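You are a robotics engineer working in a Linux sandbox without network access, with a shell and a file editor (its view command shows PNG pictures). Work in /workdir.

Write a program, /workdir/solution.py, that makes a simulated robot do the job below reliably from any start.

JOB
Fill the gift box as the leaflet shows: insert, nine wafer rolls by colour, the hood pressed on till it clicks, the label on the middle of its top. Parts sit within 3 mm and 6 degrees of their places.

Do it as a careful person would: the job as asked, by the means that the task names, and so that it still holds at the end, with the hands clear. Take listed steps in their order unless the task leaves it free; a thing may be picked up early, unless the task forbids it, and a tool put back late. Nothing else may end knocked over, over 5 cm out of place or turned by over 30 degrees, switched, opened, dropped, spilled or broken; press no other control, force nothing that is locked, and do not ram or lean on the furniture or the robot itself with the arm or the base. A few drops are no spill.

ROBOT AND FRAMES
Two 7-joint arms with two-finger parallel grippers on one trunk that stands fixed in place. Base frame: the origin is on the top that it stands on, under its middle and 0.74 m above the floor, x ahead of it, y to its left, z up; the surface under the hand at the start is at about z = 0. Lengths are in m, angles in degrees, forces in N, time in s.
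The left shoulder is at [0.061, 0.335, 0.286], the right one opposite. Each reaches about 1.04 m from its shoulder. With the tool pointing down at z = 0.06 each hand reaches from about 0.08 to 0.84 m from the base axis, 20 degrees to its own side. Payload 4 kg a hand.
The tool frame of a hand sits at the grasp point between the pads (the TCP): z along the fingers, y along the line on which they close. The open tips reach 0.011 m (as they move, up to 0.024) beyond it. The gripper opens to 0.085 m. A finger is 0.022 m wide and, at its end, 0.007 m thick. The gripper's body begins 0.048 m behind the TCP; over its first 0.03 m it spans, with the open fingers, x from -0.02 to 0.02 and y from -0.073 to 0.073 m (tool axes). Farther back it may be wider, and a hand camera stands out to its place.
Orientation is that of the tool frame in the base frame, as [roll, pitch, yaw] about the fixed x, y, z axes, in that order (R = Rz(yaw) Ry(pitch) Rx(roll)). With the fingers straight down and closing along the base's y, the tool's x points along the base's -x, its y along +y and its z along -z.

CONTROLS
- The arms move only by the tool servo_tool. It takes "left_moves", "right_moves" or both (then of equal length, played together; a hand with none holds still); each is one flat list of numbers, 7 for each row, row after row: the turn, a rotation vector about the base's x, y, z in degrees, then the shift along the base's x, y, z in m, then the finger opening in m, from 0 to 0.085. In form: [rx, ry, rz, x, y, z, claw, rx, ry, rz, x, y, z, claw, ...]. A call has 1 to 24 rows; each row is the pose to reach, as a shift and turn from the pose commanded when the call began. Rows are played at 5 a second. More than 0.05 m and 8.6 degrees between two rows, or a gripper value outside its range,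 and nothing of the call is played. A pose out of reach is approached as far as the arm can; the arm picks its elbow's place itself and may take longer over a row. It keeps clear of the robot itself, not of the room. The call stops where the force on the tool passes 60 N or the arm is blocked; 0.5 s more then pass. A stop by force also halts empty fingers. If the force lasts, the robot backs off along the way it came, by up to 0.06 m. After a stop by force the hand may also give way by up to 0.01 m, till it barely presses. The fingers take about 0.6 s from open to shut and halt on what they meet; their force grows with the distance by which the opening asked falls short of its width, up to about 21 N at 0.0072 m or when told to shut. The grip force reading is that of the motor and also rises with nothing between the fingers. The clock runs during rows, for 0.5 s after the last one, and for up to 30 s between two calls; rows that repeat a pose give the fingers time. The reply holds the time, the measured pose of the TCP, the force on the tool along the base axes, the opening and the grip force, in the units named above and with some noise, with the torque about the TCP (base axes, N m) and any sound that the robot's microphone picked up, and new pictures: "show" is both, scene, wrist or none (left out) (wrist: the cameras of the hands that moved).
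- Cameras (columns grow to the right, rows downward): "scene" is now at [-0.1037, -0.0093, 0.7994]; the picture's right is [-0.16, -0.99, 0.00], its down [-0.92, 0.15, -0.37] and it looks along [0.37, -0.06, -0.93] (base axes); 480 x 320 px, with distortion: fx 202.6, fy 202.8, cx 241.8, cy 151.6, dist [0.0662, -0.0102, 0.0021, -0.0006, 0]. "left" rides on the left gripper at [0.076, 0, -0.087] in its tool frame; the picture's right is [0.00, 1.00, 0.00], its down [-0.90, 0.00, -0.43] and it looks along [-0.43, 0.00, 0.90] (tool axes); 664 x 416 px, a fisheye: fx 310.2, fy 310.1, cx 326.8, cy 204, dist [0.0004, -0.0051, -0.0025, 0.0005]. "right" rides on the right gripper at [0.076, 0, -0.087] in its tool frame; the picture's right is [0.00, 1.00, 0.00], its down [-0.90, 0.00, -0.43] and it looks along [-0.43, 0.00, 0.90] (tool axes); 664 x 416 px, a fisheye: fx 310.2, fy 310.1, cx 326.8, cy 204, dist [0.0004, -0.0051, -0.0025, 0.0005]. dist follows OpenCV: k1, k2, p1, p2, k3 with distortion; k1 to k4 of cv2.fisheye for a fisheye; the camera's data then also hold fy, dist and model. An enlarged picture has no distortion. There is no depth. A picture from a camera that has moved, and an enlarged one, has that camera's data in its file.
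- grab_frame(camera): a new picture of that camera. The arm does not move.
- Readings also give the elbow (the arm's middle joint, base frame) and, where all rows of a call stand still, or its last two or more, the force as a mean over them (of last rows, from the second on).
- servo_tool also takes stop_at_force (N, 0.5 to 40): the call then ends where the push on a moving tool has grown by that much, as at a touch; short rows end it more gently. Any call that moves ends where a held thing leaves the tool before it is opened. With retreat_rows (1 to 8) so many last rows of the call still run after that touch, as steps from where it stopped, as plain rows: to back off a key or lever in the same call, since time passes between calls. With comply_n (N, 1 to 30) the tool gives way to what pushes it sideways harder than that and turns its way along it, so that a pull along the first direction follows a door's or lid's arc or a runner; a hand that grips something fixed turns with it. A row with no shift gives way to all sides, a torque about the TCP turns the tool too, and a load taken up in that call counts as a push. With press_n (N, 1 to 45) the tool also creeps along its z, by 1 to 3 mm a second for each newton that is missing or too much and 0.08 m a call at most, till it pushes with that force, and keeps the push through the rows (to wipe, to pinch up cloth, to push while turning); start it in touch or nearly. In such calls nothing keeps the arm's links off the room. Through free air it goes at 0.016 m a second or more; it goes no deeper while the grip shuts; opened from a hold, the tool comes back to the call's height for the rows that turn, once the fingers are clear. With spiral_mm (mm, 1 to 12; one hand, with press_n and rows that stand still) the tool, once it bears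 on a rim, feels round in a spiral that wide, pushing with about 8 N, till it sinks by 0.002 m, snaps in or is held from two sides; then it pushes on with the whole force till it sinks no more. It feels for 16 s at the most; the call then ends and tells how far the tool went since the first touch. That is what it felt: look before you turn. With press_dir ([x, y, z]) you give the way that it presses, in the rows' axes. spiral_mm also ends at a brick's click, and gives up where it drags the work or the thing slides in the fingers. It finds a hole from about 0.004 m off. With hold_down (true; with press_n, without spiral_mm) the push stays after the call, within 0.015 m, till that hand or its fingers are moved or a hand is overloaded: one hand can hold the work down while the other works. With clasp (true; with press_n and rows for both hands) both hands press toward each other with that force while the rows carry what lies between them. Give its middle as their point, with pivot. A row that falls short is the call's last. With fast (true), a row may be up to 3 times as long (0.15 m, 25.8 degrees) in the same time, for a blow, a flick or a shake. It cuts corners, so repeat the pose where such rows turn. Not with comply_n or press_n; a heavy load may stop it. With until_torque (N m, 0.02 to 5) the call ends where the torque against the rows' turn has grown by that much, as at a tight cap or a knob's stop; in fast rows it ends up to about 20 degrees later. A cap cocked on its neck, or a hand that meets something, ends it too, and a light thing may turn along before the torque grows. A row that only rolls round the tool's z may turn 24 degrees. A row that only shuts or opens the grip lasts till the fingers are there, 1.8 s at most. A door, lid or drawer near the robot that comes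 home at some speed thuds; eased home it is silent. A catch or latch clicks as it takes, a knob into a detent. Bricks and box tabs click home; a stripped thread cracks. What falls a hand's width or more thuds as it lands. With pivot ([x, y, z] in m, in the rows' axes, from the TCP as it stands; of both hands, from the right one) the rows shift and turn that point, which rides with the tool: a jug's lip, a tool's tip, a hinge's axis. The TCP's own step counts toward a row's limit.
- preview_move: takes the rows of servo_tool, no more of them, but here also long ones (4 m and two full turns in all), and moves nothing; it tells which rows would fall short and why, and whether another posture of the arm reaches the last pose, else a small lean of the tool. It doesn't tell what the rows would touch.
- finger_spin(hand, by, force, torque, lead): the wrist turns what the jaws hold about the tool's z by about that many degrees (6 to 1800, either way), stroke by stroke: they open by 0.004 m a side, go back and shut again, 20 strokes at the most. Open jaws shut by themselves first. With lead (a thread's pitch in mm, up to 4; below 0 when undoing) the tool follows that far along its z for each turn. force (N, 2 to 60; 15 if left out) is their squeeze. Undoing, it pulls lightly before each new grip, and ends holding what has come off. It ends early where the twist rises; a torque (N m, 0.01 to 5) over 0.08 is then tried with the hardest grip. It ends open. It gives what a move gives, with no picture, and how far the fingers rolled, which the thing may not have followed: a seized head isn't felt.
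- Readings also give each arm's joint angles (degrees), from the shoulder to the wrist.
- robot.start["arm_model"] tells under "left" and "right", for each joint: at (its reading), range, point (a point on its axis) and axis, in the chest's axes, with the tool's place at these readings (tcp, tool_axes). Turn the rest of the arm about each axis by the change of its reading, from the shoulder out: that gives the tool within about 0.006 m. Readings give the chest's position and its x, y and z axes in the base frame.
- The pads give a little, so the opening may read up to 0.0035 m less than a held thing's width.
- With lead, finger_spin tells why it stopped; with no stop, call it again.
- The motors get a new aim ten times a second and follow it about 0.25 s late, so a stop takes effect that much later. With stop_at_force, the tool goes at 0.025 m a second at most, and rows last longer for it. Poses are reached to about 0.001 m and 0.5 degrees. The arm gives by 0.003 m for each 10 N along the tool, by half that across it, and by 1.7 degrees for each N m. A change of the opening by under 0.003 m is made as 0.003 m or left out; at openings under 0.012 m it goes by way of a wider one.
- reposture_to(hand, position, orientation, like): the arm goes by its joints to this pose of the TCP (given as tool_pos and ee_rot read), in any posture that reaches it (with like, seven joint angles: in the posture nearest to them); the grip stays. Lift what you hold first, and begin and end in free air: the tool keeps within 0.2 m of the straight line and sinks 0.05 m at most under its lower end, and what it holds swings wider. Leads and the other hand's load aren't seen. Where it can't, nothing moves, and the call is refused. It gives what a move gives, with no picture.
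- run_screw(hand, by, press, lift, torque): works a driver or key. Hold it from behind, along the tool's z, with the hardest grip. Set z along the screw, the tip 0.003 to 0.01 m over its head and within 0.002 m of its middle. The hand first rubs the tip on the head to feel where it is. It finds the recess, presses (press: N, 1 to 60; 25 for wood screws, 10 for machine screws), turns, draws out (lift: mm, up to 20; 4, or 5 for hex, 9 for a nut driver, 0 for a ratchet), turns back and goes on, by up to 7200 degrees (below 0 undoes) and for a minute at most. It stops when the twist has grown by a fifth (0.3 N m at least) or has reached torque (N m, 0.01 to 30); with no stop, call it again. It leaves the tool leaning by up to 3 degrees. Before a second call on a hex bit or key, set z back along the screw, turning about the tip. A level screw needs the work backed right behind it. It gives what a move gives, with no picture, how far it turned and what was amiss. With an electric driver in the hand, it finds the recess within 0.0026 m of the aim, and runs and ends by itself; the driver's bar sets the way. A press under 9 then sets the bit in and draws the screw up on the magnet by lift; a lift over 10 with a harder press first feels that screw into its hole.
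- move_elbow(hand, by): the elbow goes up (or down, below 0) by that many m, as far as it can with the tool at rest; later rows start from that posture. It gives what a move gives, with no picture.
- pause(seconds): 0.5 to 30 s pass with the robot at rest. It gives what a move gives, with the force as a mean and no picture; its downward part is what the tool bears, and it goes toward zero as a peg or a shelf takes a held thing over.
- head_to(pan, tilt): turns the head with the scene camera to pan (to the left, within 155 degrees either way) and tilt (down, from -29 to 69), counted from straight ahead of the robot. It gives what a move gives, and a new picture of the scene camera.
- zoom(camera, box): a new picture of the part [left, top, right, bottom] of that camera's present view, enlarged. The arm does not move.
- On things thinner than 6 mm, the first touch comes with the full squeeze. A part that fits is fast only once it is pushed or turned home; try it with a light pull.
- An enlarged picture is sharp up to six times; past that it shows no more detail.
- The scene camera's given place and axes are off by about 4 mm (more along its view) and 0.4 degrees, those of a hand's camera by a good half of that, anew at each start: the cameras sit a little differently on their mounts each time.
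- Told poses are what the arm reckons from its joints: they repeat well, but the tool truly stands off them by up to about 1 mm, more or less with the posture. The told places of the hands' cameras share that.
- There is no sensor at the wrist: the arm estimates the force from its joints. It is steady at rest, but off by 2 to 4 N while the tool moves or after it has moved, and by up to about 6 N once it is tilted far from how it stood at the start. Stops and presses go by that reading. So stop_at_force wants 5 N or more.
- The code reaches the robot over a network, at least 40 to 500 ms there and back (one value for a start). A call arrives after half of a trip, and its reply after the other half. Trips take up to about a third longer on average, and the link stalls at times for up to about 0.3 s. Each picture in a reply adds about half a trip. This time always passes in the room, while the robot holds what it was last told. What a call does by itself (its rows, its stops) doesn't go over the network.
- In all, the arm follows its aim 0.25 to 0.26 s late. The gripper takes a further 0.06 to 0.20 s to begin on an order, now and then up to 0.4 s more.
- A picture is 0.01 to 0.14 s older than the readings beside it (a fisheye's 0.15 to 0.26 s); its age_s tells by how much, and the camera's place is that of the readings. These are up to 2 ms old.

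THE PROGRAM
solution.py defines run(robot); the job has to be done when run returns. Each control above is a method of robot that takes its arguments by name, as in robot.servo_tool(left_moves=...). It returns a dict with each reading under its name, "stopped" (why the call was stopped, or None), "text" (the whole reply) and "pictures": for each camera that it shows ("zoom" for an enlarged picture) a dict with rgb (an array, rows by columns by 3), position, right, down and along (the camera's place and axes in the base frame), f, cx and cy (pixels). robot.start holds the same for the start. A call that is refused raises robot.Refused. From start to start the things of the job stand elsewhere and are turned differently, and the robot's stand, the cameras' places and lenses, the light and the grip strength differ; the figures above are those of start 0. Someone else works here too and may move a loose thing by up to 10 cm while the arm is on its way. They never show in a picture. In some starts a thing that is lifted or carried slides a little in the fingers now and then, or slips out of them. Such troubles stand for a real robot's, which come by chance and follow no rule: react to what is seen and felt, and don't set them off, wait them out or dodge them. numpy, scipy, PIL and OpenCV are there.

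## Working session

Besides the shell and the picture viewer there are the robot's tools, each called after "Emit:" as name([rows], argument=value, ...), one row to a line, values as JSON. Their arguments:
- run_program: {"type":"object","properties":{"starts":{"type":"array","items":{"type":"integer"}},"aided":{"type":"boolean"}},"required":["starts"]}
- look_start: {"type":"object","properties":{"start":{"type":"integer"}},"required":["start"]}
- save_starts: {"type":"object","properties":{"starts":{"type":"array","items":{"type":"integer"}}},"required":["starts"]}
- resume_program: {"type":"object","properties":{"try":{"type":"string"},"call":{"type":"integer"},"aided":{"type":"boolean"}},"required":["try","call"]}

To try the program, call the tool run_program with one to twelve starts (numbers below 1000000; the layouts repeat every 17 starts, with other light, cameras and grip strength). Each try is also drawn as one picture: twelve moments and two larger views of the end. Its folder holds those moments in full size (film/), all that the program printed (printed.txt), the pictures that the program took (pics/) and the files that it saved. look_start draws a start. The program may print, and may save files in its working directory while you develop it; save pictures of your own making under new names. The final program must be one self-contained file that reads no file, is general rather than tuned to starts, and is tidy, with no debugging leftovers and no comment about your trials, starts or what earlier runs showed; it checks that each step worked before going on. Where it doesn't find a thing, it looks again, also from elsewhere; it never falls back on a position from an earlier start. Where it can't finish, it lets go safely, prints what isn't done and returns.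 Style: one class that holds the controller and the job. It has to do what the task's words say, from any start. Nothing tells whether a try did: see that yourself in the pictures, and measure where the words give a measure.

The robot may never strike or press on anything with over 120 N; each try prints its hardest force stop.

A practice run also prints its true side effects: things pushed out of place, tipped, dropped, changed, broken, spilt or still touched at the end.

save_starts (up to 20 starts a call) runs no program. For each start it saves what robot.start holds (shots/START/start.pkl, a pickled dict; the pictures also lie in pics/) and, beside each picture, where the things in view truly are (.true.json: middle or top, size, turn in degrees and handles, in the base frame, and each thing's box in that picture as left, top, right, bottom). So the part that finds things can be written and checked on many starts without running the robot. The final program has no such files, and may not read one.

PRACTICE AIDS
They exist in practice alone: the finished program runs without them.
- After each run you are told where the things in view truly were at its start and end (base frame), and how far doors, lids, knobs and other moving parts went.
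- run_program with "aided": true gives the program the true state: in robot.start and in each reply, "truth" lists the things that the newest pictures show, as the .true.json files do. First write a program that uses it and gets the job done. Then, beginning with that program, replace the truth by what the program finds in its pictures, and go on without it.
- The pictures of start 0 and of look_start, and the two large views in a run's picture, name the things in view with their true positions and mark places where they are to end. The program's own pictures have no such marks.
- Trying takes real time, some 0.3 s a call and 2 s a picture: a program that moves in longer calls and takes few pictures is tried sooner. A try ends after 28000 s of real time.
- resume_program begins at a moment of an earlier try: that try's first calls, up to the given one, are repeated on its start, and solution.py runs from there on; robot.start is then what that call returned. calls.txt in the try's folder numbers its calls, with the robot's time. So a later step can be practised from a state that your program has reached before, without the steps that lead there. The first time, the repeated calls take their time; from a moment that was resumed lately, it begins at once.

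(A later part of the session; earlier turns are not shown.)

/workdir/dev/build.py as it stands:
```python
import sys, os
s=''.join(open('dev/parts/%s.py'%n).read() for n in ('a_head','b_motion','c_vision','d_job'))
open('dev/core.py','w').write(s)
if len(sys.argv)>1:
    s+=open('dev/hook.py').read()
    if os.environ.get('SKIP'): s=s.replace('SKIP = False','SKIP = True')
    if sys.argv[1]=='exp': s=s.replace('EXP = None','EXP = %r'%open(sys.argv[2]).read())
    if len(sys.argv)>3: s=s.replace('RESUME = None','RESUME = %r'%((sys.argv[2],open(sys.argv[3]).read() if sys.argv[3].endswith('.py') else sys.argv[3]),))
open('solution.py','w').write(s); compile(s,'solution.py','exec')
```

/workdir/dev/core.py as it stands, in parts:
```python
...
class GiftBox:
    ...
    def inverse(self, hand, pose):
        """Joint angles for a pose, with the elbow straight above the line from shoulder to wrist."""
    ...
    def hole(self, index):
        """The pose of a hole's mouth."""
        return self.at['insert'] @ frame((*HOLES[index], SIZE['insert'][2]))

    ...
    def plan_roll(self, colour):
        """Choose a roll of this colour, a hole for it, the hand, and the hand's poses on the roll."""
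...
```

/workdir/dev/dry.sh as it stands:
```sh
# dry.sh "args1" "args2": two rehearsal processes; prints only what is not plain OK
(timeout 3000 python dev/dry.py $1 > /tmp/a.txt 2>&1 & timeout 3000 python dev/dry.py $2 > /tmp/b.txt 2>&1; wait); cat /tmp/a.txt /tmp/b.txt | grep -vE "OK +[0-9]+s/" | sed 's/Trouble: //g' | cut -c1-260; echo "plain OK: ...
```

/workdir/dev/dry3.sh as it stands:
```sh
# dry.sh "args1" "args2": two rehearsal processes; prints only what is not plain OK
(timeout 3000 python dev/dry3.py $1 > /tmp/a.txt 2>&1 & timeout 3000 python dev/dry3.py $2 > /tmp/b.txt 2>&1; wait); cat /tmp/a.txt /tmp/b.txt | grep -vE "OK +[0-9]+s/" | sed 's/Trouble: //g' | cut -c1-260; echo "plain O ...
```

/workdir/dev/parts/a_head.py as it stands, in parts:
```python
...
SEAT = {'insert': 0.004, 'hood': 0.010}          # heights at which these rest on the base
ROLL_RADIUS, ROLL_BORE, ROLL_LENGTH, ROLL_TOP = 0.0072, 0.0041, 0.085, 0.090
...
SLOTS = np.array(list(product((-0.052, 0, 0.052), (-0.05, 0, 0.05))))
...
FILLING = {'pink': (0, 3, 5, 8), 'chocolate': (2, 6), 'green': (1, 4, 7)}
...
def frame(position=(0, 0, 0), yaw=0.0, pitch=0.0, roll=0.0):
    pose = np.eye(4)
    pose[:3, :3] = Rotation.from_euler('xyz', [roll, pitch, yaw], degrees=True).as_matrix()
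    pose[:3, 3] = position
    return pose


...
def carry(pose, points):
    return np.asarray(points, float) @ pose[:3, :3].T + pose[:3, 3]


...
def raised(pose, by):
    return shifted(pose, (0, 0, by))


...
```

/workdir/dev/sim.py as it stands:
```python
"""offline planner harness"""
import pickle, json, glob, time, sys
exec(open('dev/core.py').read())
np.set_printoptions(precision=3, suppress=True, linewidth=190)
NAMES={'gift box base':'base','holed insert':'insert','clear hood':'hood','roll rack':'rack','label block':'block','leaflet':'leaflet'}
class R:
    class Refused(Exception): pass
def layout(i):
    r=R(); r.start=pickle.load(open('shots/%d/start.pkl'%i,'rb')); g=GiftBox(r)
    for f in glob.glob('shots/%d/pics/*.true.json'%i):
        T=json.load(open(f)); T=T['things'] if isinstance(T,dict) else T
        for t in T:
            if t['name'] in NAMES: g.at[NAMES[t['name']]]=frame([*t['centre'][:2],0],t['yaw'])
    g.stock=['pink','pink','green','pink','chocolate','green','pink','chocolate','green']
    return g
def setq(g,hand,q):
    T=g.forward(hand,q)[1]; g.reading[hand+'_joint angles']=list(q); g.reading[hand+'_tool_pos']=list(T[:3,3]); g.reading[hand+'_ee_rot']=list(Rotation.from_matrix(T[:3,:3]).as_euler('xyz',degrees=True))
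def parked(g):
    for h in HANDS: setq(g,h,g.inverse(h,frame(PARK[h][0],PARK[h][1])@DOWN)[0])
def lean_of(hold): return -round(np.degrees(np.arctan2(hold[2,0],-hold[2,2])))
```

Emit:
run_program(starts=[2036,13,30,47,64,2019], aided=true)

```text
start 2036: the program ran to its end; ended at 260 s after 127 calls; force stops 0; side effects: none; picture: runs/101_start2036/film.png
truly, at the start (base frame, m): gift box base middle [0.197, 0.014, 0.01], turned 137.0 degrees; holed insert middle [0.162, 0.322, 0.015], turned 79.0 degrees; pink wafer roll middle [0.165, -0.118, 0.048], turned -90.0 degrees; pink wafer roll middle [0.165, -0.17, 0.048], turned -90.0 degrees; pink wafer roll middle [0.165, -0.222, 0.048], turned -90.0 degrees; pink wafer roll middle [0.215, -0.118, 0.048], turned -90.0 degrees; chocolate wafer roll middle [0.215, -0.17, 0.048], turned -90.0 degrees; chocolate wafer roll middle [0.215, -0.222, 0.048], turned -90.0 degrees; green wafer roll middle [0.265, -0.118, 0.048], turned -90.0 degrees; green wafer roll middle [0.265, -0.17, 0.048], turned -90.0 degrees; green wafer roll middle [0.265, -0.222, 0.048], turned -90.0 degrees; gift label middle [0.342, 0.103, 0.046], turned -81.0 degrees; clear hood middle [0.281, 0.342, 0.043], turned 102.0 degrees; leaflet middle [0.528, 0.087, 0.133], turned -88.0 degrees; label block middle [0.367, 0.107, 0.023], turned -81.0 degrees; roll rack middle [0.215, -0.17, 0.015], turned -90.0 degrees
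truly, at the end (base frame, m): gift box base middle [0.196, 0.014, 0.01], turned 137.0 degrees; holed insert middle [0.197, 0.014, 0.019], turned -43.0 degrees; pink wafer roll middle [0.165, -0.118, 0.048], turned -90.0 degrees; pink wafer roll middle [0.165, -0.17, 0.048], turned -90.0 degrees; pink wafer roll middle [0.165, -0.222, 0.048], turned -90.0 degrees; pink wafer roll middle [0.215, -0.118, 0.048], turned -90.0 degrees; chocolate wafer roll middle [0.215, -0.17, 0.048], turned -90.0 degrees; chocolate wafer roll middle [0.215, -0.222, 0.048], turned -90.0 degrees; green wafer roll middle [0.265, -0.118, 0.048], turned -90.0 degrees; green wafer roll middle [0.265, -0.17, 0.048], turned -90.0 degrees; green wafer roll middle [0.265, -0.222, 0.048], turned -90.0 degrees; gift label middle [0.342, 0.103, 0.046], turned -81.0 degrees; clear hood middle [0.281, 0.342, 0.043], turned 102.0 degrees; label block middle [0.367, 0.107, 0.023], turned -81.0 degrees; roll rack middle [0.215, -0.17, 0.015], turned -90.0 degrees; leaflet middle [0.528, 0.087, 0.133], turned -88.0 degrees
Trouble: the insert does not go into the base.

start 13: the program ran to its end; ended at 234 s after 86 calls; force stops 0; side effects: none; picture: runs/101_start13/film.png
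truly, at the start (base frame, m): gift box base middle [0.197, 0.014, 0.01], turned 137.0 degrees; holed insert middle [0.162, 0.322, 0.015], turned 79.0 degrees; pink wafer roll middle [0.165, -0.118, 0.048], turned -90.0 degrees; pink wafer roll middle [0.165, -0.17, 0.048], turned -90.0 degrees; pink wafer roll middle [0.165, -0.222, 0.048], turned -90.0 degrees; pink wafer roll middle [0.215, -0.118, 0.048], turned -90.0 degrees; chocolate wafer roll middle [0.215, -0.17, 0.048], turned -90.0 degrees; chocolate wafer roll middle [0.215, -0.222, 0.048], turned -90.0 degrees; green wafer roll middle [0.265, -0.118, 0.048], turned -90.0 degrees; green wafer roll middle [0.265, -0.17, 0.048], turned -90.0 degrees; green wafer roll middle [0.265, -0.222, 0.048], turned -90.0 degrees; gift label middle [0.342, 0.103, 0.046], turned -81.0 degrees; clear hood middle [0.281, 0.342, 0.043], turned 102.0 degrees; leaflet middle [0.528, 0.086, 0.133], turned -88.0 degrees; label block middle [0.368, 0.107, 0.023], turned -81.0 degrees; roll rack middle [0.215, -0.17, 0.015], turned -90.0 degrees
truly, at the end (base frame, m): gift box base middle [0.194, 0.017, 0.01], turned 137.0 degrees; holed insert middle [0.194, 0.017, 0.019], turned 137.0 degrees; pink wafer roll middle [0.165, -0.118, 0.048], turned -90.0 degrees; pink wafer roll middle [0.165, -0.17, 0.048], turned -90.0 degrees; pink wafer roll middle [0.165, -0.222, 0.048], turned -90.0 degrees; pink wafer roll middle [0.215, -0.118, 0.048], turned -90.0 degrees; chocolate wafer roll middle [0.215, -0.17, 0.048], turned -90.0 degrees; chocolate wafer roll middle [0.215, -0.222, 0.048], turned -90.0 degrees; green wafer roll middle [0.265, -0.118, 0.048], turned -90.0 degrees; green wafer roll middle [0.265, -0.17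, 0.048], turned -90.0 degrees; green wafer roll middle [0.265, -0.222, 0.048], turned -90.0 degrees; gift label middle [0.342, 0.103, 0.046], turned -81.0 degrees; clear hood middle [0.281, 0.342, 0.043], turned 102.0 degrees; roll rack middle [0.215, -0.17, 0.015], turned -90.0 degrees; label block middle [0.368, 0.107, 0.023], turned -81.0 degrees; leaflet middle [0.528, 0.086, 0.133], turned -88.0 degrees

start 30: the program ran to its end; ended at 202 s after 86 calls; force stops 0; side effects: none; picture: runs/101_start30/film.png
truly, at the start (base frame, m): gift box base middle [0.197, 0.014, 0.01], turned 137.0 degrees; holed insert middle [0.162, 0.322, 0.015], turned 79.0 degrees; pink wafer roll middle [0.165, -0.118, 0.048], turned -90.0 degrees; pink wafer roll middle [0.165, -0.17, 0.048], turned -90.0 degrees; pink wafer roll middle [0.165, -0.222, 0.048], turned -90.0 degrees; pink wafer roll middle [0.215, -0.118, 0.048], turned -90.0 degrees; chocolate wafer roll middle [0.215, -0.17, 0.048], turned -90.0 degrees; chocolate wafer roll middle [0.215, -0.222, 0.048], turned -90.0 degrees; green wafer roll middle [0.265, -0.118, 0.048], turned -90.0 degrees; green wafer roll middle [0.265, -0.17, 0.048], turned -90.0 degrees; green wafer roll middle [0.265, -0.222, 0.048], turned -90.0 degrees; gift label middle [0.342, 0.103, 0.046], turned -81.0 degrees; clear hood middle [0.281, 0.342, 0.043], turned 102.0 degrees; leaflet middle [0.528, 0.087, 0.133], turned -88.0 degrees; label block middle [0.367, 0.107, 0.023], turned -81.0 degrees; roll rack middle [0.215, -0.17, 0.015], turned -90.0 degrees
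truly, at the end (base frame, m): gift box base middle [0.195, 0.016, 0.01], turned 137.0 degrees; holed insert middle [0.196, 0.015, 0.019], turned 137.0 degrees; pink wafer roll middle [0.165, -0.118, 0.048], turned -90.0 degrees; pink wafer roll middle [0.165, -0.17, 0.048], turned -90.0 degrees; pink wafer roll middle [0.165, -0.222, 0.048], turned -90.0 degrees; pink wafer roll middle [0.215, -0.118, 0.048], turned -90.0 degrees; chocolate wafer roll middle [0.215, -0.17, 0.048], turned -90.0 degrees; chocolate wafer roll middle [0.215, -0.222, 0.048], turned -90.0 degrees; green wafer roll middle [0.265, -0.118, 0.048], turned -90.0 degrees; green wafer roll middle [0.265, -0.17, 0.048], turned -90.0 degrees; green wafer roll middle [0.265, -0.222, 0.048], turned -90.0 degrees; gift label middle [0.342, 0.103, 0.046], turned -81.0 degrees; clear hood middle [0.281, 0.342, 0.043], turned 102.0 degrees; roll rack middle [0.215, -0.17, 0.015], turned -90.0 degrees; label block middle [0.367, 0.107, 0.023], turned -81.0 degrees; leaflet middle [0.528, 0.087, 0.133], turned -88.0 degrees

start 47: the program ran to its end; ended at 194 s after 86 calls; force stops 0; side effects: none; picture: runs/101_start47/film.png
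truly, at the start (base frame, m): gift box base middle [0.197, 0.014, 0.01], turned 137.0 degrees; holed insert middle [0.162, 0.322, 0.015], turned 79.0 degrees; pink wafer roll middle [0.165, -0.118, 0.048], turned -90.0 degrees; pink wafer roll middle [0.165, -0.17, 0.048], turned -90.0 degrees; pink wafer roll middle [0.165, -0.222, 0.048], turned -90.0 degrees; pink wafer roll middle [0.215, -0.118, 0.048], turned -90.0 degrees; chocolate wafer roll middle [0.215, -0.17, 0.048], turned -90.0 degrees; chocolate wafer roll middle [0.215, -0.222, 0.048], turned -90.0 degrees; green wafer roll middle [0.265, -0.118, 0.048], turned -90.0 degrees; green wafer roll middle [0.265, -0.17, 0.048], turned -90.0 degrees; green wafer roll middle [0.265, -0.222, 0.048], turned -90.0 degrees; gift label middle [0.342, 0.103, 0.046], turned -81.0 degrees; clear hood middle [0.281, 0.342, 0.043], turned 102.0 degrees; leaflet middle [0.528, 0.087, 0.133], turned -88.0 degrees; label block middle [0.367, 0.107, 0.023], turned -81.0 degrees; roll rack middle [0.215, -0.17, 0.015], turned -90.0 degrees
truly, at the end (base frame, m): gift box base middle [0.195, 0.017, 0.01], turned 137.0 degrees; holed insert middle [0.195, 0.017, 0.019], turned 137.0 degrees; pink wafer roll middle [0.165, -0.118, 0.048], turned -90.0 degrees; pink wafer roll middle [0.165, -0.17, 0.048], turned -90.0 degrees; pink wafer roll middle [0.165, -0.222, 0.048], turned -90.0 degrees; pink wafer roll middle [0.215, -0.118, 0.048], turned -90.0 degrees; chocolate wafer roll middle [0.215, -0.17, 0.048], turned -90.0 degrees; chocolate wafer roll middle [0.215, -0.222, 0.048], turned -90.0 degrees; green wafer roll middle [0.265, -0.118, 0.048], turned -90.0 degrees; green wafer roll middle [0.265, -0.17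, 0.048], turned -90.0 degrees; green wafer roll middle [0.265, -0.222, 0.048], turned -90.0 degrees; gift label middle [0.342, 0.103, 0.046], turned -81.0 degrees; clear hood middle [0.281, 0.342, 0.043], turned 102.0 degrees; roll rack middle [0.215, -0.17, 0.015], turned -90.0 degrees; label block middle [0.367, 0.107, 0.023], turned -81.0 degrees; leaflet middle [0.528, 0.087, 0.133], turned -88.0 degrees

start 64: the program ran to its end; ended at 233 s after 86 calls; force stops 0; side effects: none; picture: runs/101_start64/film.png
truly, at the start (base frame, m): gift box base middle [0.197, 0.014, 0.01], turned 137.0 degrees; holed insert middle [0.162, 0.322, 0.015], turned 79.0 degrees; pink wafer roll middle [0.165, -0.118, 0.048], turned -90.0 degrees; pink wafer roll middle [0.165, -0.17, 0.048], turned -90.0 degrees; pink wafer roll middle [0.165, -0.222, 0.048], turned -90.0 degrees; pink wafer roll middle [0.215, -0.118, 0.048], turned -90.0 degrees; chocolate wafer roll middle [0.215, -0.17, 0.048], turned -90.0 degrees; chocolate wafer roll middle [0.215, -0.222, 0.048], turned -90.0 degrees; green wafer roll middle [0.265, -0.118, 0.048], turned -90.0 degrees; green wafer roll middle [0.265, -0.17, 0.048], turned -90.0 degrees; green wafer roll middle [0.265, -0.222, 0.048], turned -90.0 degrees; gift label middle [0.342, 0.103, 0.046], turned -81.0 degrees; clear hood middle [0.281, 0.342, 0.043], turned 102.0 degrees; leaflet middle [0.528, 0.087, 0.133], turned -88.0 degrees; label block middle [0.367, 0.107, 0.023], turned -81.0 degrees; roll rack middle [0.215, -0.17, 0.015], turned -90.0 degrees
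truly, at the end (base frame, m): gift box base middle [0.194, 0.017, 0.01], turned 137.0 degrees; holed insert middle [0.195, 0.017, 0.019], turned 137.0 degrees; pink wafer roll middle [0.165, -0.118, 0.048], turned -90.0 degrees; pink wafer roll middle [0.165, -0.17, 0.048], turned -90.0 degrees; pink wafer roll middle [0.165, -0.222, 0.048], turned -90.0 degrees; pink wafer roll middle [0.215, -0.118, 0.048], turned -90.0 degrees; chocolate wafer roll middle [0.215, -0.17, 0.048], turned -90.0 degrees; chocolate wafer roll middle [0.215, -0.222, 0.048], turned -90.0 degrees; green wafer roll middle [0.265, -0.118, 0.048], turned -90.0 degrees; green wafer roll middle [0.265, -0.17, 0.048], turned -90.0 degrees; green wafer roll middle [0.265, -0.222, 0.048], turned -90.0 degrees; gift label middle [0.342, 0.103, 0.046], turned -81.0 degrees; clear hood middle [0.281, 0.342, 0.043], turned 102.0 degrees; roll rack middle [0.215, -0.17, 0.015], turned -90.0 degrees; label block middle [0.367, 0.107, 0.023], turned -81.0 degrees; leaflet middle [0.528, 0.087, 0.133], turned -88.0 degrees

start 2019: the program ran to its end; ended at 215 s after 86 calls; force stops 0; side effects: none; picture: runs/101_start2019/film.png
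truly, at the start (base frame, m): gift box base middle [0.197, 0.014, 0.01], turned 137.0 degrees; holed insert middle [0.162, 0.322, 0.015], turned 79.0 degrees; pink wafer roll middle [0.165, -0.118, 0.048], turned -90.0 degrees; pink wafer roll middle [0.165, -0.17, 0.048], turned -90.0 degrees; pink wafer roll middle [0.165, -0.222, 0.048], turned -90.0 degrees; pink wafer roll middle [0.215, -0.118, 0.048], turned -90.0 degrees; chocolate wafer roll middle [0.215, -0.17, 0.048], turned -90.0 degrees; chocolate wafer roll middle [0.215, -0.222, 0.048], turned -90.0 degrees; green wafer roll middle [0.265, -0.118, 0.048], turned -90.0 degrees; green wafer roll middle [0.265, -0.17, 0.048], turned -90.0 degrees; green wafer roll middle [0.265, -0.222, 0.048], turned -90.0 degrees; gift label middle [0.342, 0.103, 0.046], turned -81.0 degrees; clear hood middle [0.281, 0.342, 0.043], turned 102.0 degrees; leaflet middle [0.528, 0.087, 0.133], turned -88.0 degrees; label block middle [0.367, 0.107, 0.023], turned -81.0 degrees; roll rack middle [0.215, -0.17, 0.015], turned -90.0 degrees
truly, at the end (base frame, m): gift box base middle [0.195, 0.016, 0.01], turned 137.0 degrees; holed insert middle [0.195, 0.016, 0.019], turned 137.0 degrees; pink wafer roll middle [0.165, -0.118, 0.048], turned -90.0 degrees; pink wafer roll middle [0.165, -0.17, 0.048], turned -90.0 degrees; pink wafer roll middle [0.165, -0.222, 0.048], turned -90.0 degrees; pink wafer roll middle [0.215, -0.118, 0.048], turned -90.0 degrees; chocolate wafer roll middle [0.215, -0.17, 0.048], turned -90.0 degrees; chocolate wafer roll middle [0.215, -0.222, 0.048], turned -90.0 degrees; green wafer roll middle [0.265, -0.118, 0.048], turned -90.0 degrees; green wafer roll middle [0.265, -0.17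, 0.048], turned -90.0 degrees; green wafer roll middle [0.265, -0.222, 0.048], turned -90.0 degrees; gift label middle [0.342, 0.103, 0.046], turned -81.0 degrees; clear hood middle [0.281, 0.342, 0.043], turned 102.0 degrees; roll rack middle [0.215, -0.17, 0.015], turned -90.0 degrees; label block middle [0.367, 0.107, 0.023], turned -81.0 degrees; leaflet middle [0.528, 0.087, 0.133], turned -88.0 degrees
```

```bash
cd /workdir; for s in 2036 13 30 47 64 2019; do echo "== $s"; grep -E "^[<!]|  T |thought" runs/101_start$s/log.txt | sed 's/ z \[.*\]//' | cut -c1-130 | head -12; done; echo; awk '/T carried/{n++} n>=2' runs/101_start2036/log.txt | grep -vE "^ +err" | cut -c1-190 | head -30
```

```text
== 2036
< plan_part []
< plan_part ['left', '[-76.1 0.0 42.0|180.0 38.0 180.0]', 0]
  T carried nsert [161, 233, 140] yaw 78.0 tilt 0
  T put down nsert [161, 232, 15] yaw 78.0 tilt 0
  thought [161.4 231.2 0.0|0.0 0.0 78.6]
< plan_part ['right', '[-5.5 0.0 41.9|180.0 -15.0 -0.0]', 0]
  T carried nsert [264, 88, 140] yaw 137.0 tilt 0
! place_insert: the insert does not go into the base
  T trouble  base [194, 16, 10] yaw 137.0 tilt 0
  T carried nsert [161, 232, 140] yaw 78.0 tilt 0
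  T put down nsert [161, 231, 15] yaw 79.0 tilt 0
  thought [161.4 231.2 0.0|0.0 0.0 78.6]
== 13
< plan_part []
< plan_part ['left', '[-76.1 0.0 42.0|180.0 38.0 180.0]', 0]
  T carried nsert [162, 233, 140] yaw 78.0 tilt 0
  T put down nsert [162, 232, 15] yaw 78.0 tilt 0
  thought [161.4 233.0 0.0|0.0 0.0 78.4]
< plan_part ['right', '[-5.5 0.0 41.9|180.0 -15.0 -0.0]', 0]
  T carried nsert [264, 88, 140] yaw 138.0 tilt 0
  T end  base [194, 17, 10] yaw 137.0 tilt 0
== 30
< plan_part []
< plan_part ['left', '[-76.1 0.0 42.0|180.0 38.0 180.0]', 0]
  T carried nsert [162, 232, 140] yaw 79.0 tilt 0
  T put down nsert [162, 232, 15] yaw 78.0 tilt 0
  thought [161.6 233.2 0.0|0.0 0.0 78.7]
< plan_part ['right', '[-5.5 0.0 41.9|180.0 -15.0 -0.0]', 0]
  T carried nsert [265, 88, 140] yaw 137.0 tilt 0
  T end  base [195, 16, 10] yaw 137.0 tilt 0
== 47
< plan_part []
< plan_part ['left', '[-76.1 0.0 42.0|180.0 38.0 180.0]', 0]
  T carried nsert [161, 233, 140] yaw 78.0 tilt 0
  T put down nsert [161, 232, 15] yaw 78.0 tilt 0
  thought [161.4 233.5 0.0|0.0 0.0 78.4]
< plan_part ['right', '[-5.5 0.0 41.9|180.0 -15.0 -0.0]', 0]
  T carried nsert [264, 88, 141] yaw 138.0 tilt 0
  T end  base [195, 17, 10] yaw 137.0 tilt 0
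== 64
< plan_part []
< plan_part ['left', '[-76.1 0.0 42.0|180.0 38.0 180.0]', 0]
  T carried nsert [162, 233, 140] yaw 79.0 tilt 0
  T put down nsert [162, 233, 15] yaw 79.0 tilt 0
  thought [161.7 231.8 0.0|0.0 0.0 78.6]
< plan_part ['right', '[-5.5 0.0 41.9|180.0 -15.0 -0.0]', 0]
  T carried nsert [265, 88, 140] yaw 137.0 tilt 0
  T end  base [194, 17, 10] yaw 137.0 tilt 0
== 2019
< plan_part []
< plan_part ['left', '[-76.1 0.0 42.0|180.0 38.0 180.0]', 0]
  T carried nsert [162, 233, 140] yaw 79.0 tilt 0
  T put down nsert [161, 232, 15] yaw 79.0 tilt 0
  thought [161.2 232.4 0.0|0.0 0.0 78.7]
< plan_part ['right', '[-5.5 0.0 41.9|180.0 -15.0 -0.0]', 0]
  T carried nsert [265, 88, 141] yaw 137.0 tilt 0
  T end  base [195, 16, 10] yaw 137.0 tilt 0

  T carried nsert [264, 88, 140] yaw 137.0 tilt 0 z [125, 155]
  z76 fit insert 0.85 [264.9 88.3 125.1|0.0 0.6 137.7] d [-0.5 -0.6 -0.0|-0.2 1.0 0.0] 
  z76 search base 0.84 [196.6 14.5 0.0|0.0 0.0 137.4]
  z76 fit base 0.91 [196.6 14.2 0.0|0.0 0.0 137.4] d [-0.2 0.2 0.0|0.0 0.0 0.0] 
  #77 177s ser r [200.7, 10.2, 166.6] [-179.8, -15.6, 137.7] F [-0.4, 1.8, 0.2] g 46.8 6.7   
  #78 179s ser r [203.0, 7.7, 71.6] [-179.5, -11.8, 137.3] F [-0.5, 0.3, 0.5] g 46.8 6.5   
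  #79 185s ser r [198.6, 12.1, 53.4] [-179.8, -15.3, 137.4] F [-2.0, 1.3, 1.6] g 46.8 6.9 {'stop_at_force': 7} STOP stopped in row 23 (right hand): the force on the tool change 
  z80 fit insert 0.88 [196.7 14.5 12.4|-0.4 5.9 137.6] d [-0.4 -0.1 0.7|-0.2 1.3 0.3] 
! place_insert: the insert does not go into the base
  T trouble  base [194, 16, 10] yaw 137.0 tilt 0 z [0, 20] | nsert [195, 15, 27] yaw 137.0 tilt 6 z [4, 50] |  roll [165, -118, 48] yaw -90.0 tilt 0 z [5, 90] |  roll [165, -170, 48] yaw -90
> let_go #81 []
> put_down #81 ['right']
  #82 187s ser r [199.1, 11.5, 173.9] [-179.9, -15.3, 137.4] F [-0.9, 0.9, 0.9] g 46.8 6.3   
  #83 193s rep r [160.1, 224.5, 165.5] [-179.3, -21.1, 78.1] F [-0.5, -0.6, 1.1] g 46.8 6.6 [80, 29, 0, 99, -1, 30, 0]  
  #84 194s ser r [160.1, 224.3, 165.4] [-179.3, -21.1, 78.1] F [-0.8, -0.4, 1.2] g 46.8 6.7   
  T carried nsert [161, 232, 140] yaw 78.0 tilt 0 z [125, 155]
  #86 200s ser r [159.9, 223.8, 46.2] [-179.3, -21.1, 78.6] F [-2.0, 0.4, -0.1] g 46.8 6.5 {'stop_at_force': 7}  
  #87 201s ser r [160.0, 224.2, 41.9] [-179.3, -21.1, 78.6] F [-1.7, 1.0, 1.0] g 46.8 6.4 {'stop_at_force': 7}  
  #88 203s ser r [160.0, 224.1, 41.8] [-179.3, -21.1, 78.6] F [-1.8, 1.0, 1.1] g 59.6 0.0   
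  #89 204s ser r [159.8, 223.8, 147.4] [-179.3, -21.1, 78.6] F [-1.3, 0.6, 0.3] g 59.6 0.1   
  T put down nsert [161, 231, 15] yaw 79.0 tilt 0 z [0, 30]
  thought [161.4 231.2 0.0|0.0 0.0 78.6]
> survey #90 []
  #91 209s rep r [320.0, -340.1, 350.4] [180.0, -0.2, -0.2] F [-0.8, 0.1, -0.3] g 59.6 0.2 [0, -7, 2, 105, 0, 81, 1]  
  #92 210s ser r [320.3, -339.9, 350.2] [-180.0, 0.3, 0.4] F [-1.4, -0.1, 0.0] g 59.6 0.1   
  z94 search rack 0.93 [220.0 -174.0 0.0|0.0 0.0 -90.0]
  z97 search rack 0.94 [220.0 -174.0 0.0|0.0 0.0 -89.0]
  z94 search base 0.92 [199.0 12.0 0.0|0.0 0.0 138.0]
  z98 search base 0.95 [199.0 12.0 0.0|0.0 0.0 138.0]
  z94 search insert 0.80 [169.0 226.5 0.0|0.0 0.0 78.0]
```

```bash
cd /workdir; python dev/build.py; (bash dev/dry3.sh "$(for i in $(seq 0 16); do echo -n "$i:1 $i:2 "; done) 13:5 13:6 13:7" "$(for i in $(seq 0 16); do echo -n "$i:3 $i:4 "; done) 13:8 13:9 13:17" > /tmp/dry3.txt 2>&1 &) ; for s in 2038 2043; do awk '$4=="head_to"{printf "%s@%s ", $1,$2}' runs/099_start$s/calls.txt; echo; done
```

```text
9@27.2 172@294.6 
8@23.8 365@579.2 374@586.0 380@590.7 
```

View /workdir/runs/099_start2043/film.png

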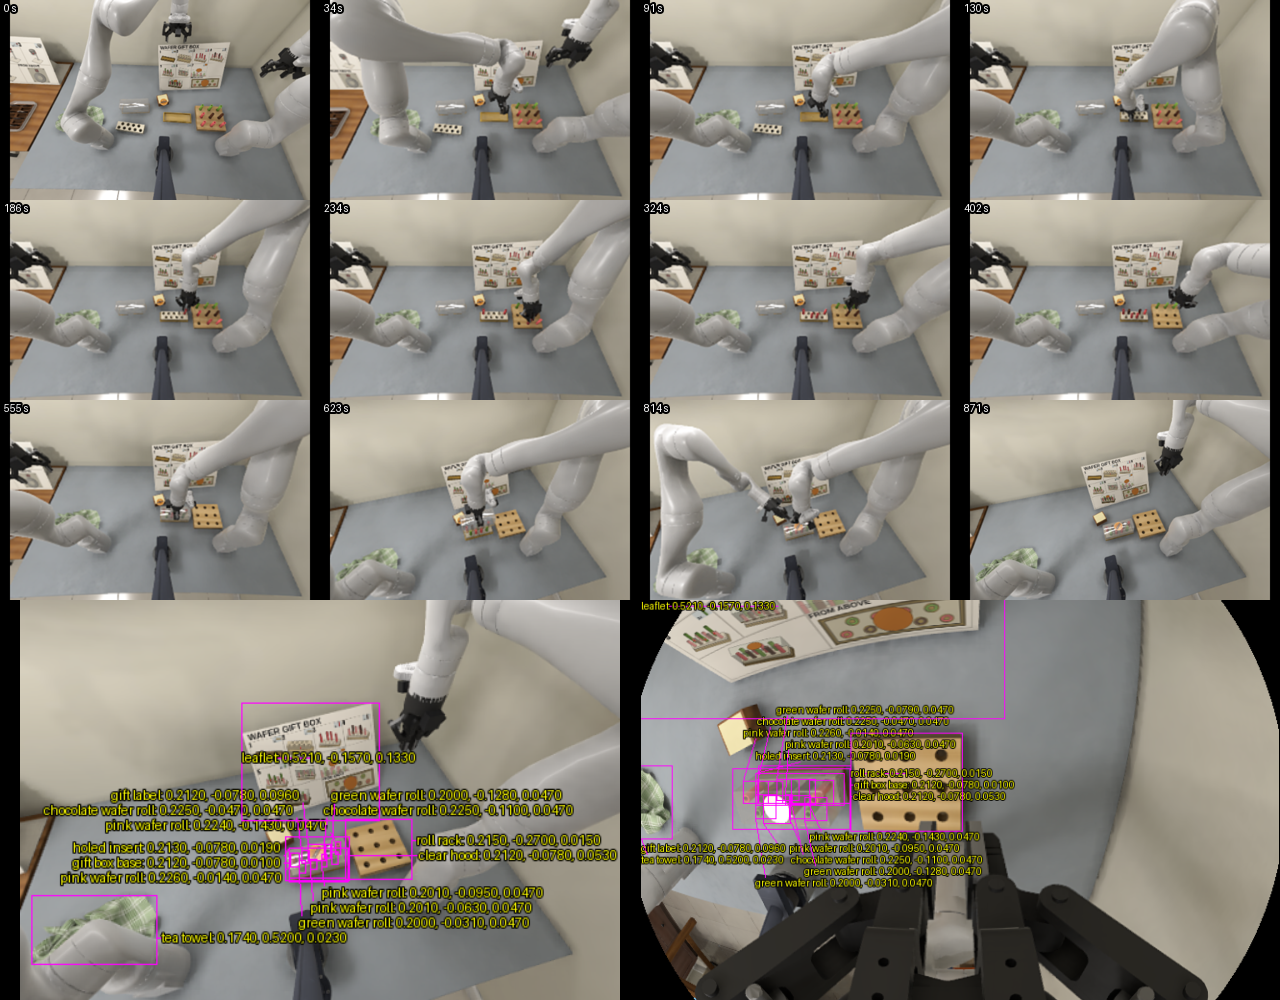

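```bash
cd /workdir; sed -n 345,365p runs/099_start2043/calls.txt | awk '{printf "%s:%s:%s ", $1,$2,$4}'; echo; sed -n 160,173p runs/099_start2038/calls.txt | awk '{printf "%s:%s:%s ", $1,$2,$4}'; cat > dev/peek.py <<'E'
def run(robot):
    s=robot.start
    for h in ('left','right'): print(h,s[h+'_tool_pos'],s[h+'_ee_rot'],s[h+'_contact_force'],s[h+'_finger_gap'],s[h+'_joint angles'])
    print(s.get('stopped'), [l for l in s['text'].splitlines() if 'heard' in l or 'stop' in l])
    for t in robot.grab_frame(camera='scene')['truth']:
        if any(n in t['name'] for n in ('hood','base','insert')): print(t['name'],t['centre'],t['yaw'],t['tilt'],t['foot_top_z'])
E
cp dev/peek.py solution.py
```

```text
345:540.0:reposture_to 346:541.2:servo_tool 347:541.2:zoom 348:543.9:servo_tool 349:548.2:servo_tool 350:548.3:zoom 351:549.8:servo_tool 352:555.0:servo_tool 353:556.7:servo_tool 354:558.1:servo_tool 355:559.4:servo_tool 356:560.7:reposture_to 357:561.9:servo_tool 358:561.9:zoom 359:564.4:servo_tool 360:566.1:servo_tool 361:567.9:servo_tool 362:568.6:servo_tool 363:577.0:reposture_to 364:578.2:servo_tool 365:579.2:head_to 
160:280.6:servo_tool 161:281.6:pause 162:282.7:pause 163:283.8:pause 164:284.9:pause 165:286.4:servo_tool 166:286.5:zoom 167:287.6:servo_tool 168:287.7:zoom 169:289.2:servo_tool 170:292.3:reposture_to 171:293.5:servo_tool 172:294.6:head_to 173:294.8:zoom 
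```

Emit:
resume_program(try="099_start2043", call=360, aided=true)

```text
start 2043: the program ran to its end; ended at 566 s after 1 calls; force stops 0; side effects: none; picture: runs/102_start2043/film.png
truly, at the start (base frame, m): gift box base middle [0.212, -0.076, 0.01], turned -91.0 degrees; holed insert middle [0.136, 0.199, 0.015], turned -96.0 degrees; pink wafer roll middle [0.165, -0.218, 0.048], turned -90.0 degrees; pink wafer roll middle [0.165, -0.27, 0.048], turned -90.0 degrees; pink wafer roll middle [0.165, -0.322, 0.048], turned -90.0 degrees; pink wafer roll middle [0.215, -0.218, 0.048], turned -90.0 degrees; chocolate wafer roll middle [0.215, -0.27, 0.048], turned -90.0 degrees; chocolate wafer roll middle [0.215, -0.322, 0.048], turned -90.0 degrees; green wafer roll middle [0.265, -0.218, 0.048], turned -90.0 degrees; green wafer roll middle [0.265, -0.27, 0.048], turned -90.0 degrees; green wafer roll middle [0.265, -0.322, 0.048], turned -90.0 degrees; gift label middle [0.298, 0.011, 0.046], turned -74.0 degrees; clear hood middle [0.263, 0.188, 0.043], turned -85.0 degrees; leaflet middle [0.521, -0.157, 0.133], turned -85.0 degrees; label block middle [0.323, 0.018, 0.023], turned -74.0 degrees; roll rack middle [0.215, -0.27, 0.015], turned -90.0 degrees
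truly, at the end (base frame, m): gift box base middle [0.213, -0.077, 0.01], turned -90.0 degrees; holed insert middle [0.213, -0.076, 0.019], turned 89.0 degrees; pink wafer roll middle [0.224, -0.141, 0.047], turned 179.0 degrees; pink wafer roll middle [0.201, -0.093, 0.047], turned -117.0 degrees; pink wafer roll middle [0.202, -0.061, 0.047], turned -91.0 degrees; pink wafer roll middle [0.227, -0.012, 0.047], turned -136.0 degrees; chocolate wafer roll middle [0.226, -0.109, 0.047], turned -106.0 degrees; chocolate wafer roll middle [0.226, -0.045, 0.047], turned -90.0 degrees; green wafer roll middle [0.225, -0.077, 0.047], turned -60.0 degrees; green wafer roll middle [0.201, -0.126, 0.047], turned -75.0 degrees; green wafer roll middle [0.201, -0.029, 0.047], turned -60.0 degrees; gift label middle [0.298, 0.011, 0.046], turned -74.0 degrees; clear hood middle [0.212, -0.077, 0.054], turned -90.0 degrees; label block middle [0.323, 0.018, 0.023], turned -74.0 degrees; roll rack middle [0.215, -0.27, 0.015], turned -90.0 degrees; leaflet middle [0.521, -0.157, 0.133], turned -85.0 degrees
left [0.2701, 0.5096, 0.3501] [-179.8, -0.3, 39.9] [0.8, 0.2, -1.6] 0.0852 [-37.3, -5.0, 2.9, 103.3, 0.4, 81.4, 0.2]
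right [0.2127, -0.0768, 0.1301] [-179.7, 0.1, -89.8] [-0.5, 1.7, -2.0] 0.0 [58.0, 14.9, -1.0, 128.7, 0.7, 36.1, -149.4]
stopped in row 6 (right hand): the force on the tool changed by as much as was asked; the commanded pose now lies on the row's line, as far along as the tool got ["stopped in row 6 (right hand): the force on the tool changed by as much as was asked; the commanded pose now lies on the row's line, as far along as the tool got"]
gift box base [0.213, -0.077, 0.01] -90.0 0 [0.0, 0.02]
holed insert [0.213, -0.076, 0.019] 89.0 0 [0.004, 0.034]
clear hood [0.212, -0.077, 0.054] -90.0 0 [0.011, 0.097]
```

Emit:
resume_program(try="099_start2038", call=167, aided=true)

```text
start 2038: the program ran to its end; ended at 288 s after 1 calls; force stops 0; side effects: gift pink is still touched; picture: runs/103_start2038/film.png
truly, at the start (base frame, m): gift box base middle [0.237, 0.052, 0.01], turned 152.0 degrees; holed insert middle [0.188, 0.314, 0.015], turned 65.0 degrees; pink wafer roll middle [0.215, -0.118, 0.048], turned -90.0 degrees; pink wafer roll middle [0.215, -0.17, 0.048], turned -90.0 degrees; pink wafer roll middle [0.215, -0.222, 0.048], turned -90.0 degrees; pink wafer roll middle [0.265, -0.118, 0.048], turned -90.0 degrees; chocolate wafer roll middle [0.265, -0.17, 0.048], turned -90.0 degrees; chocolate wafer roll middle [0.265, -0.222, 0.048], turned -90.0 degrees; green wafer roll middle [0.315, -0.118, 0.048], turned -90.0 degrees; green wafer roll middle [0.315, -0.17, 0.048], turned -90.0 degrees; green wafer roll middle [0.315, -0.222, 0.048], turned -90.0 degrees; gift label middle [0.375, 0.086, 0.046], turned -91.0 degrees; clear hood middle [0.331, 0.282, 0.043], turned -93.0 degrees; label block middle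 [0.401, 0.086, 0.023], turned -91.0 degrees; leaflet middle [0.572, -0.021, 0.133], turned -86.0 degrees; roll rack middle [0.265, -0.17, 0.015], turned -90.0 degrees
truly, at the end (base frame, m): gift box base middle [0.24, 0.05, 0.01], turned 152.0 degrees; holed insert middle [0.241, 0.051, 0.019], turned -28.0 degrees; pink wafer roll middle [0.232, 0.069, 0.047], turned -74.0 degrees; pink wafer roll middle [0.179, 0.07, 0.047], turned -43.0 degrees; pink wafer roll middle [0.215, -0.221, 0.083], turned -90.0 degrees; pink wafer roll middle [0.26, 0.054, 0.047], turned -74.0 degrees; chocolate wafer roll middle [0.265, -0.17, 0.048], turned -90.0 degrees; chocolate wafer roll middle [0.265, -0.222, 0.048], turned -90.0 degrees; green wafer roll middle [0.315, -0.118, 0.048], turned -90.0 degrees; green wafer roll middle [0.315, -0.17, 0.048], turned -90.0 degrees; green wafer roll middle [0.315, -0.222, 0.048], turned -90.0 degrees; gift label middle [0.375, 0.086, 0.046], turned -91.0 degrees; clear hood middle [0.331, 0.282, 0.043], turned -93.0 degrees; roll rack middle [0.265, -0.17, 0.015], turned -90.0 degrees; tea towel middle [0.224, 0.619, 0.023], its own corners [[0.287, 0.721, 0.034], [0.172, 0.703, 0.001], [0.217, 0.572, 0.058], [0.321, 0.556, 0.005]], 26% lying open; label block middle [0.401, 0.086, 0.023], turned -91.0 degrees
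left [0.27, 0.5098, 0.35] [-179.9, 0.4, 40.1] [2.1, -1.7, -1.1] 0.0853 [-34.0, -4.6, 6.1, 103.0, 0.6, 82.0, 0.0]
right [0.2145, -0.2165, 0.1361] [180.0, 14.0, 90.0] [-1.1, -0.8, -2.0] 0.0151 [50.3, 10.0, 0.1, 137.1, 12.7, 44.5, 29.8]
None []
gift box base [0.24, 0.05, 0.01] 152.0 0 [0.0, 0.02]
holed insert [0.241, 0.051, 0.019] -28.0 0 [0.004, 0.034]
clear hood [0.331, 0.282, 0.043] -93.0 0 [0.0, 0.086]
```

```bash
cd /workdir; python dev/build.py; cat > /tmp/b.py <<'E'
exec(open('dev/sim.py').read())
g=layout(15); parked(g); print(g.arm['right'].limits.T)
for dx,dy in ((0,0),(-.001,0),(.001,0),(0,.001),(0,-.001),(.002,.002)):
    g.at['base']=frame((.2405+dx,.0505+dy,0),152); g.at['insert']=frame((.241+dx,.051+dy,SEAT['insert']),-28); g.done=['insert']
    H=[(i,np.round(g.hole(i)[:2,3],3)) for i in FILLING['pink']]
    g.filled={i for i,p in H if p[1]>.04}; g.stock=[None,None,'green',None,'chocolate','green','pink','chocolate','green']
    g.stock=[('pink' if norm(carry(g.at['rack'],(*s,0))[:2]-(.215,-.222))<.01 else 'green' if carry(g.at['rack'],(*s,0))[0]>.25 else None) for s in SLOTS]
    hand,slot,yaw,hold,index,turn=g.plan_roll('pink')
    top=frame(carry(g.at['rack'],(*SLOTS[slot],ROLL_TOP)),yaw)
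    goal=g.hole(index)@frame((0,0,.058),turn)@hold
    print(hand,yaw,lean_of(hold),index,turn,[g.inverse(hand,raised(goal,z)) for z in (0,.12,.125,.13)])
E
python /tmp/b.py | cut -c1-330; grep -n "^ROLL_" dev/parts/a_head.py; cat /tmp/dry3.txt
```

```text
[[-175. -126. -175.    2. -175. -117. -175.]
 [ 175.  126.  175.  145.  175.  117.  175.]]
right 270 14 8 90 [[array([  54.055,   23.675,    0.   ,  124.86 ,   -6.327,   17.697, -166.261])], [array([  54.055,   10.035,    0.   ,  114.256,   -2.877,   41.875, -170.149])], [array([  54.055,    9.621,    0.   ,  113.688,   -2.823,   42.856, -170.221])], [array([  54.055,    9.219,    0.   ,  113.111,   -2.773,   43.835, 
right 270 14 8 90 [[array([  54.194,   23.624,    0.   ,  124.962,   -6.237,   17.638, -166.481])], [array([  54.194,    9.963,    0.   ,  114.348,   -2.828,   41.849, -170.32 ])], [array([  54.194,    9.548,    0.   ,  113.78 ,   -2.775,   42.831, -170.391])], [array([  54.194,    9.146,    0.   ,  113.202,   -2.725,   43.811, 
right 270 14 8 90 [[array([  53.916,   23.725,    0.   ,  124.757,   -6.416,   17.757, -166.043])], [array([  53.916,   10.108,    0.   ,  114.164,   -2.925,   41.901, -169.978])], [array([  53.916,    9.694,    0.   ,  113.596,   -2.871,   42.882, -170.052])], [array([  53.916,    9.292,    0.   ,  113.019,   -2.819,   43.859, 
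right 270 14 8 90 [[array([  54.155,   23.745,    0.   ,  124.717,   -6.225,   17.763, -166.459])], [array([  54.155,   10.136,    0.   ,  114.128,   -2.839,   41.899, -170.275])], [array([  54.155,    9.722,    0.   ,  113.56 ,   -2.787,   42.879, -170.347])], [array([  54.155,    9.32 ,    0.   ,  112.983,   -2.737,   43.857, 
right 270 14 8 90 [[array([  53.953,   23.605,    0.   ,  125.002,   -6.431,   17.631, -166.062])], [array([  53.953,    9.935,    0.   ,  114.384,   -2.915,   41.851, -170.021])], [array([  53.953,    9.52 ,    0.   ,  113.816,   -2.86 ,   42.834, -170.095])], [array([  53.953,    9.117,    0.   ,  113.238,   -2.809,   43.813, 
right 270 14 8 90 [[array([  53.979,   23.917,    0.   ,  124.368,   -6.3  ,   17.95 , -166.222])], [array([  53.979,   10.38 ,    0.   ,  113.813,   -2.898,   41.977, -170.062])], [array([  53.979,    9.967,    0.   ,  113.247,   -2.845,   42.954, -170.135])], [array([  53.979,    9.568,    0.   ,  112.672,   -2.794,   43.928, 
27:ROLL_RADIUS, ROLL_BORE, ROLL_LENGTH, ROLL_TOP = 0.0072, 0.0041, 0.085, 0.090
45:ROLL_SHOWS = 0.0555                              # a seated roll stands so high above the insert
46:ROLL_GRIP = 0.0148                               # the opening that holds a roll, which a harder grip dents
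7:1 [8. 2.] [ 2. -3.] OK  {'jump right lower_part', 'jump right place_insert'}  663s/16s
7:2 [-7.  2.] [ 0. -2.] OK  {'jump right lower_part', 'jump right place_insert'}  666s/16s
7:3 [-3.  1.] [3. 0.] OK  {'jump right lower_part', 'jump right place_insert'}  675s/17s
plain OK: 71 of 74
```

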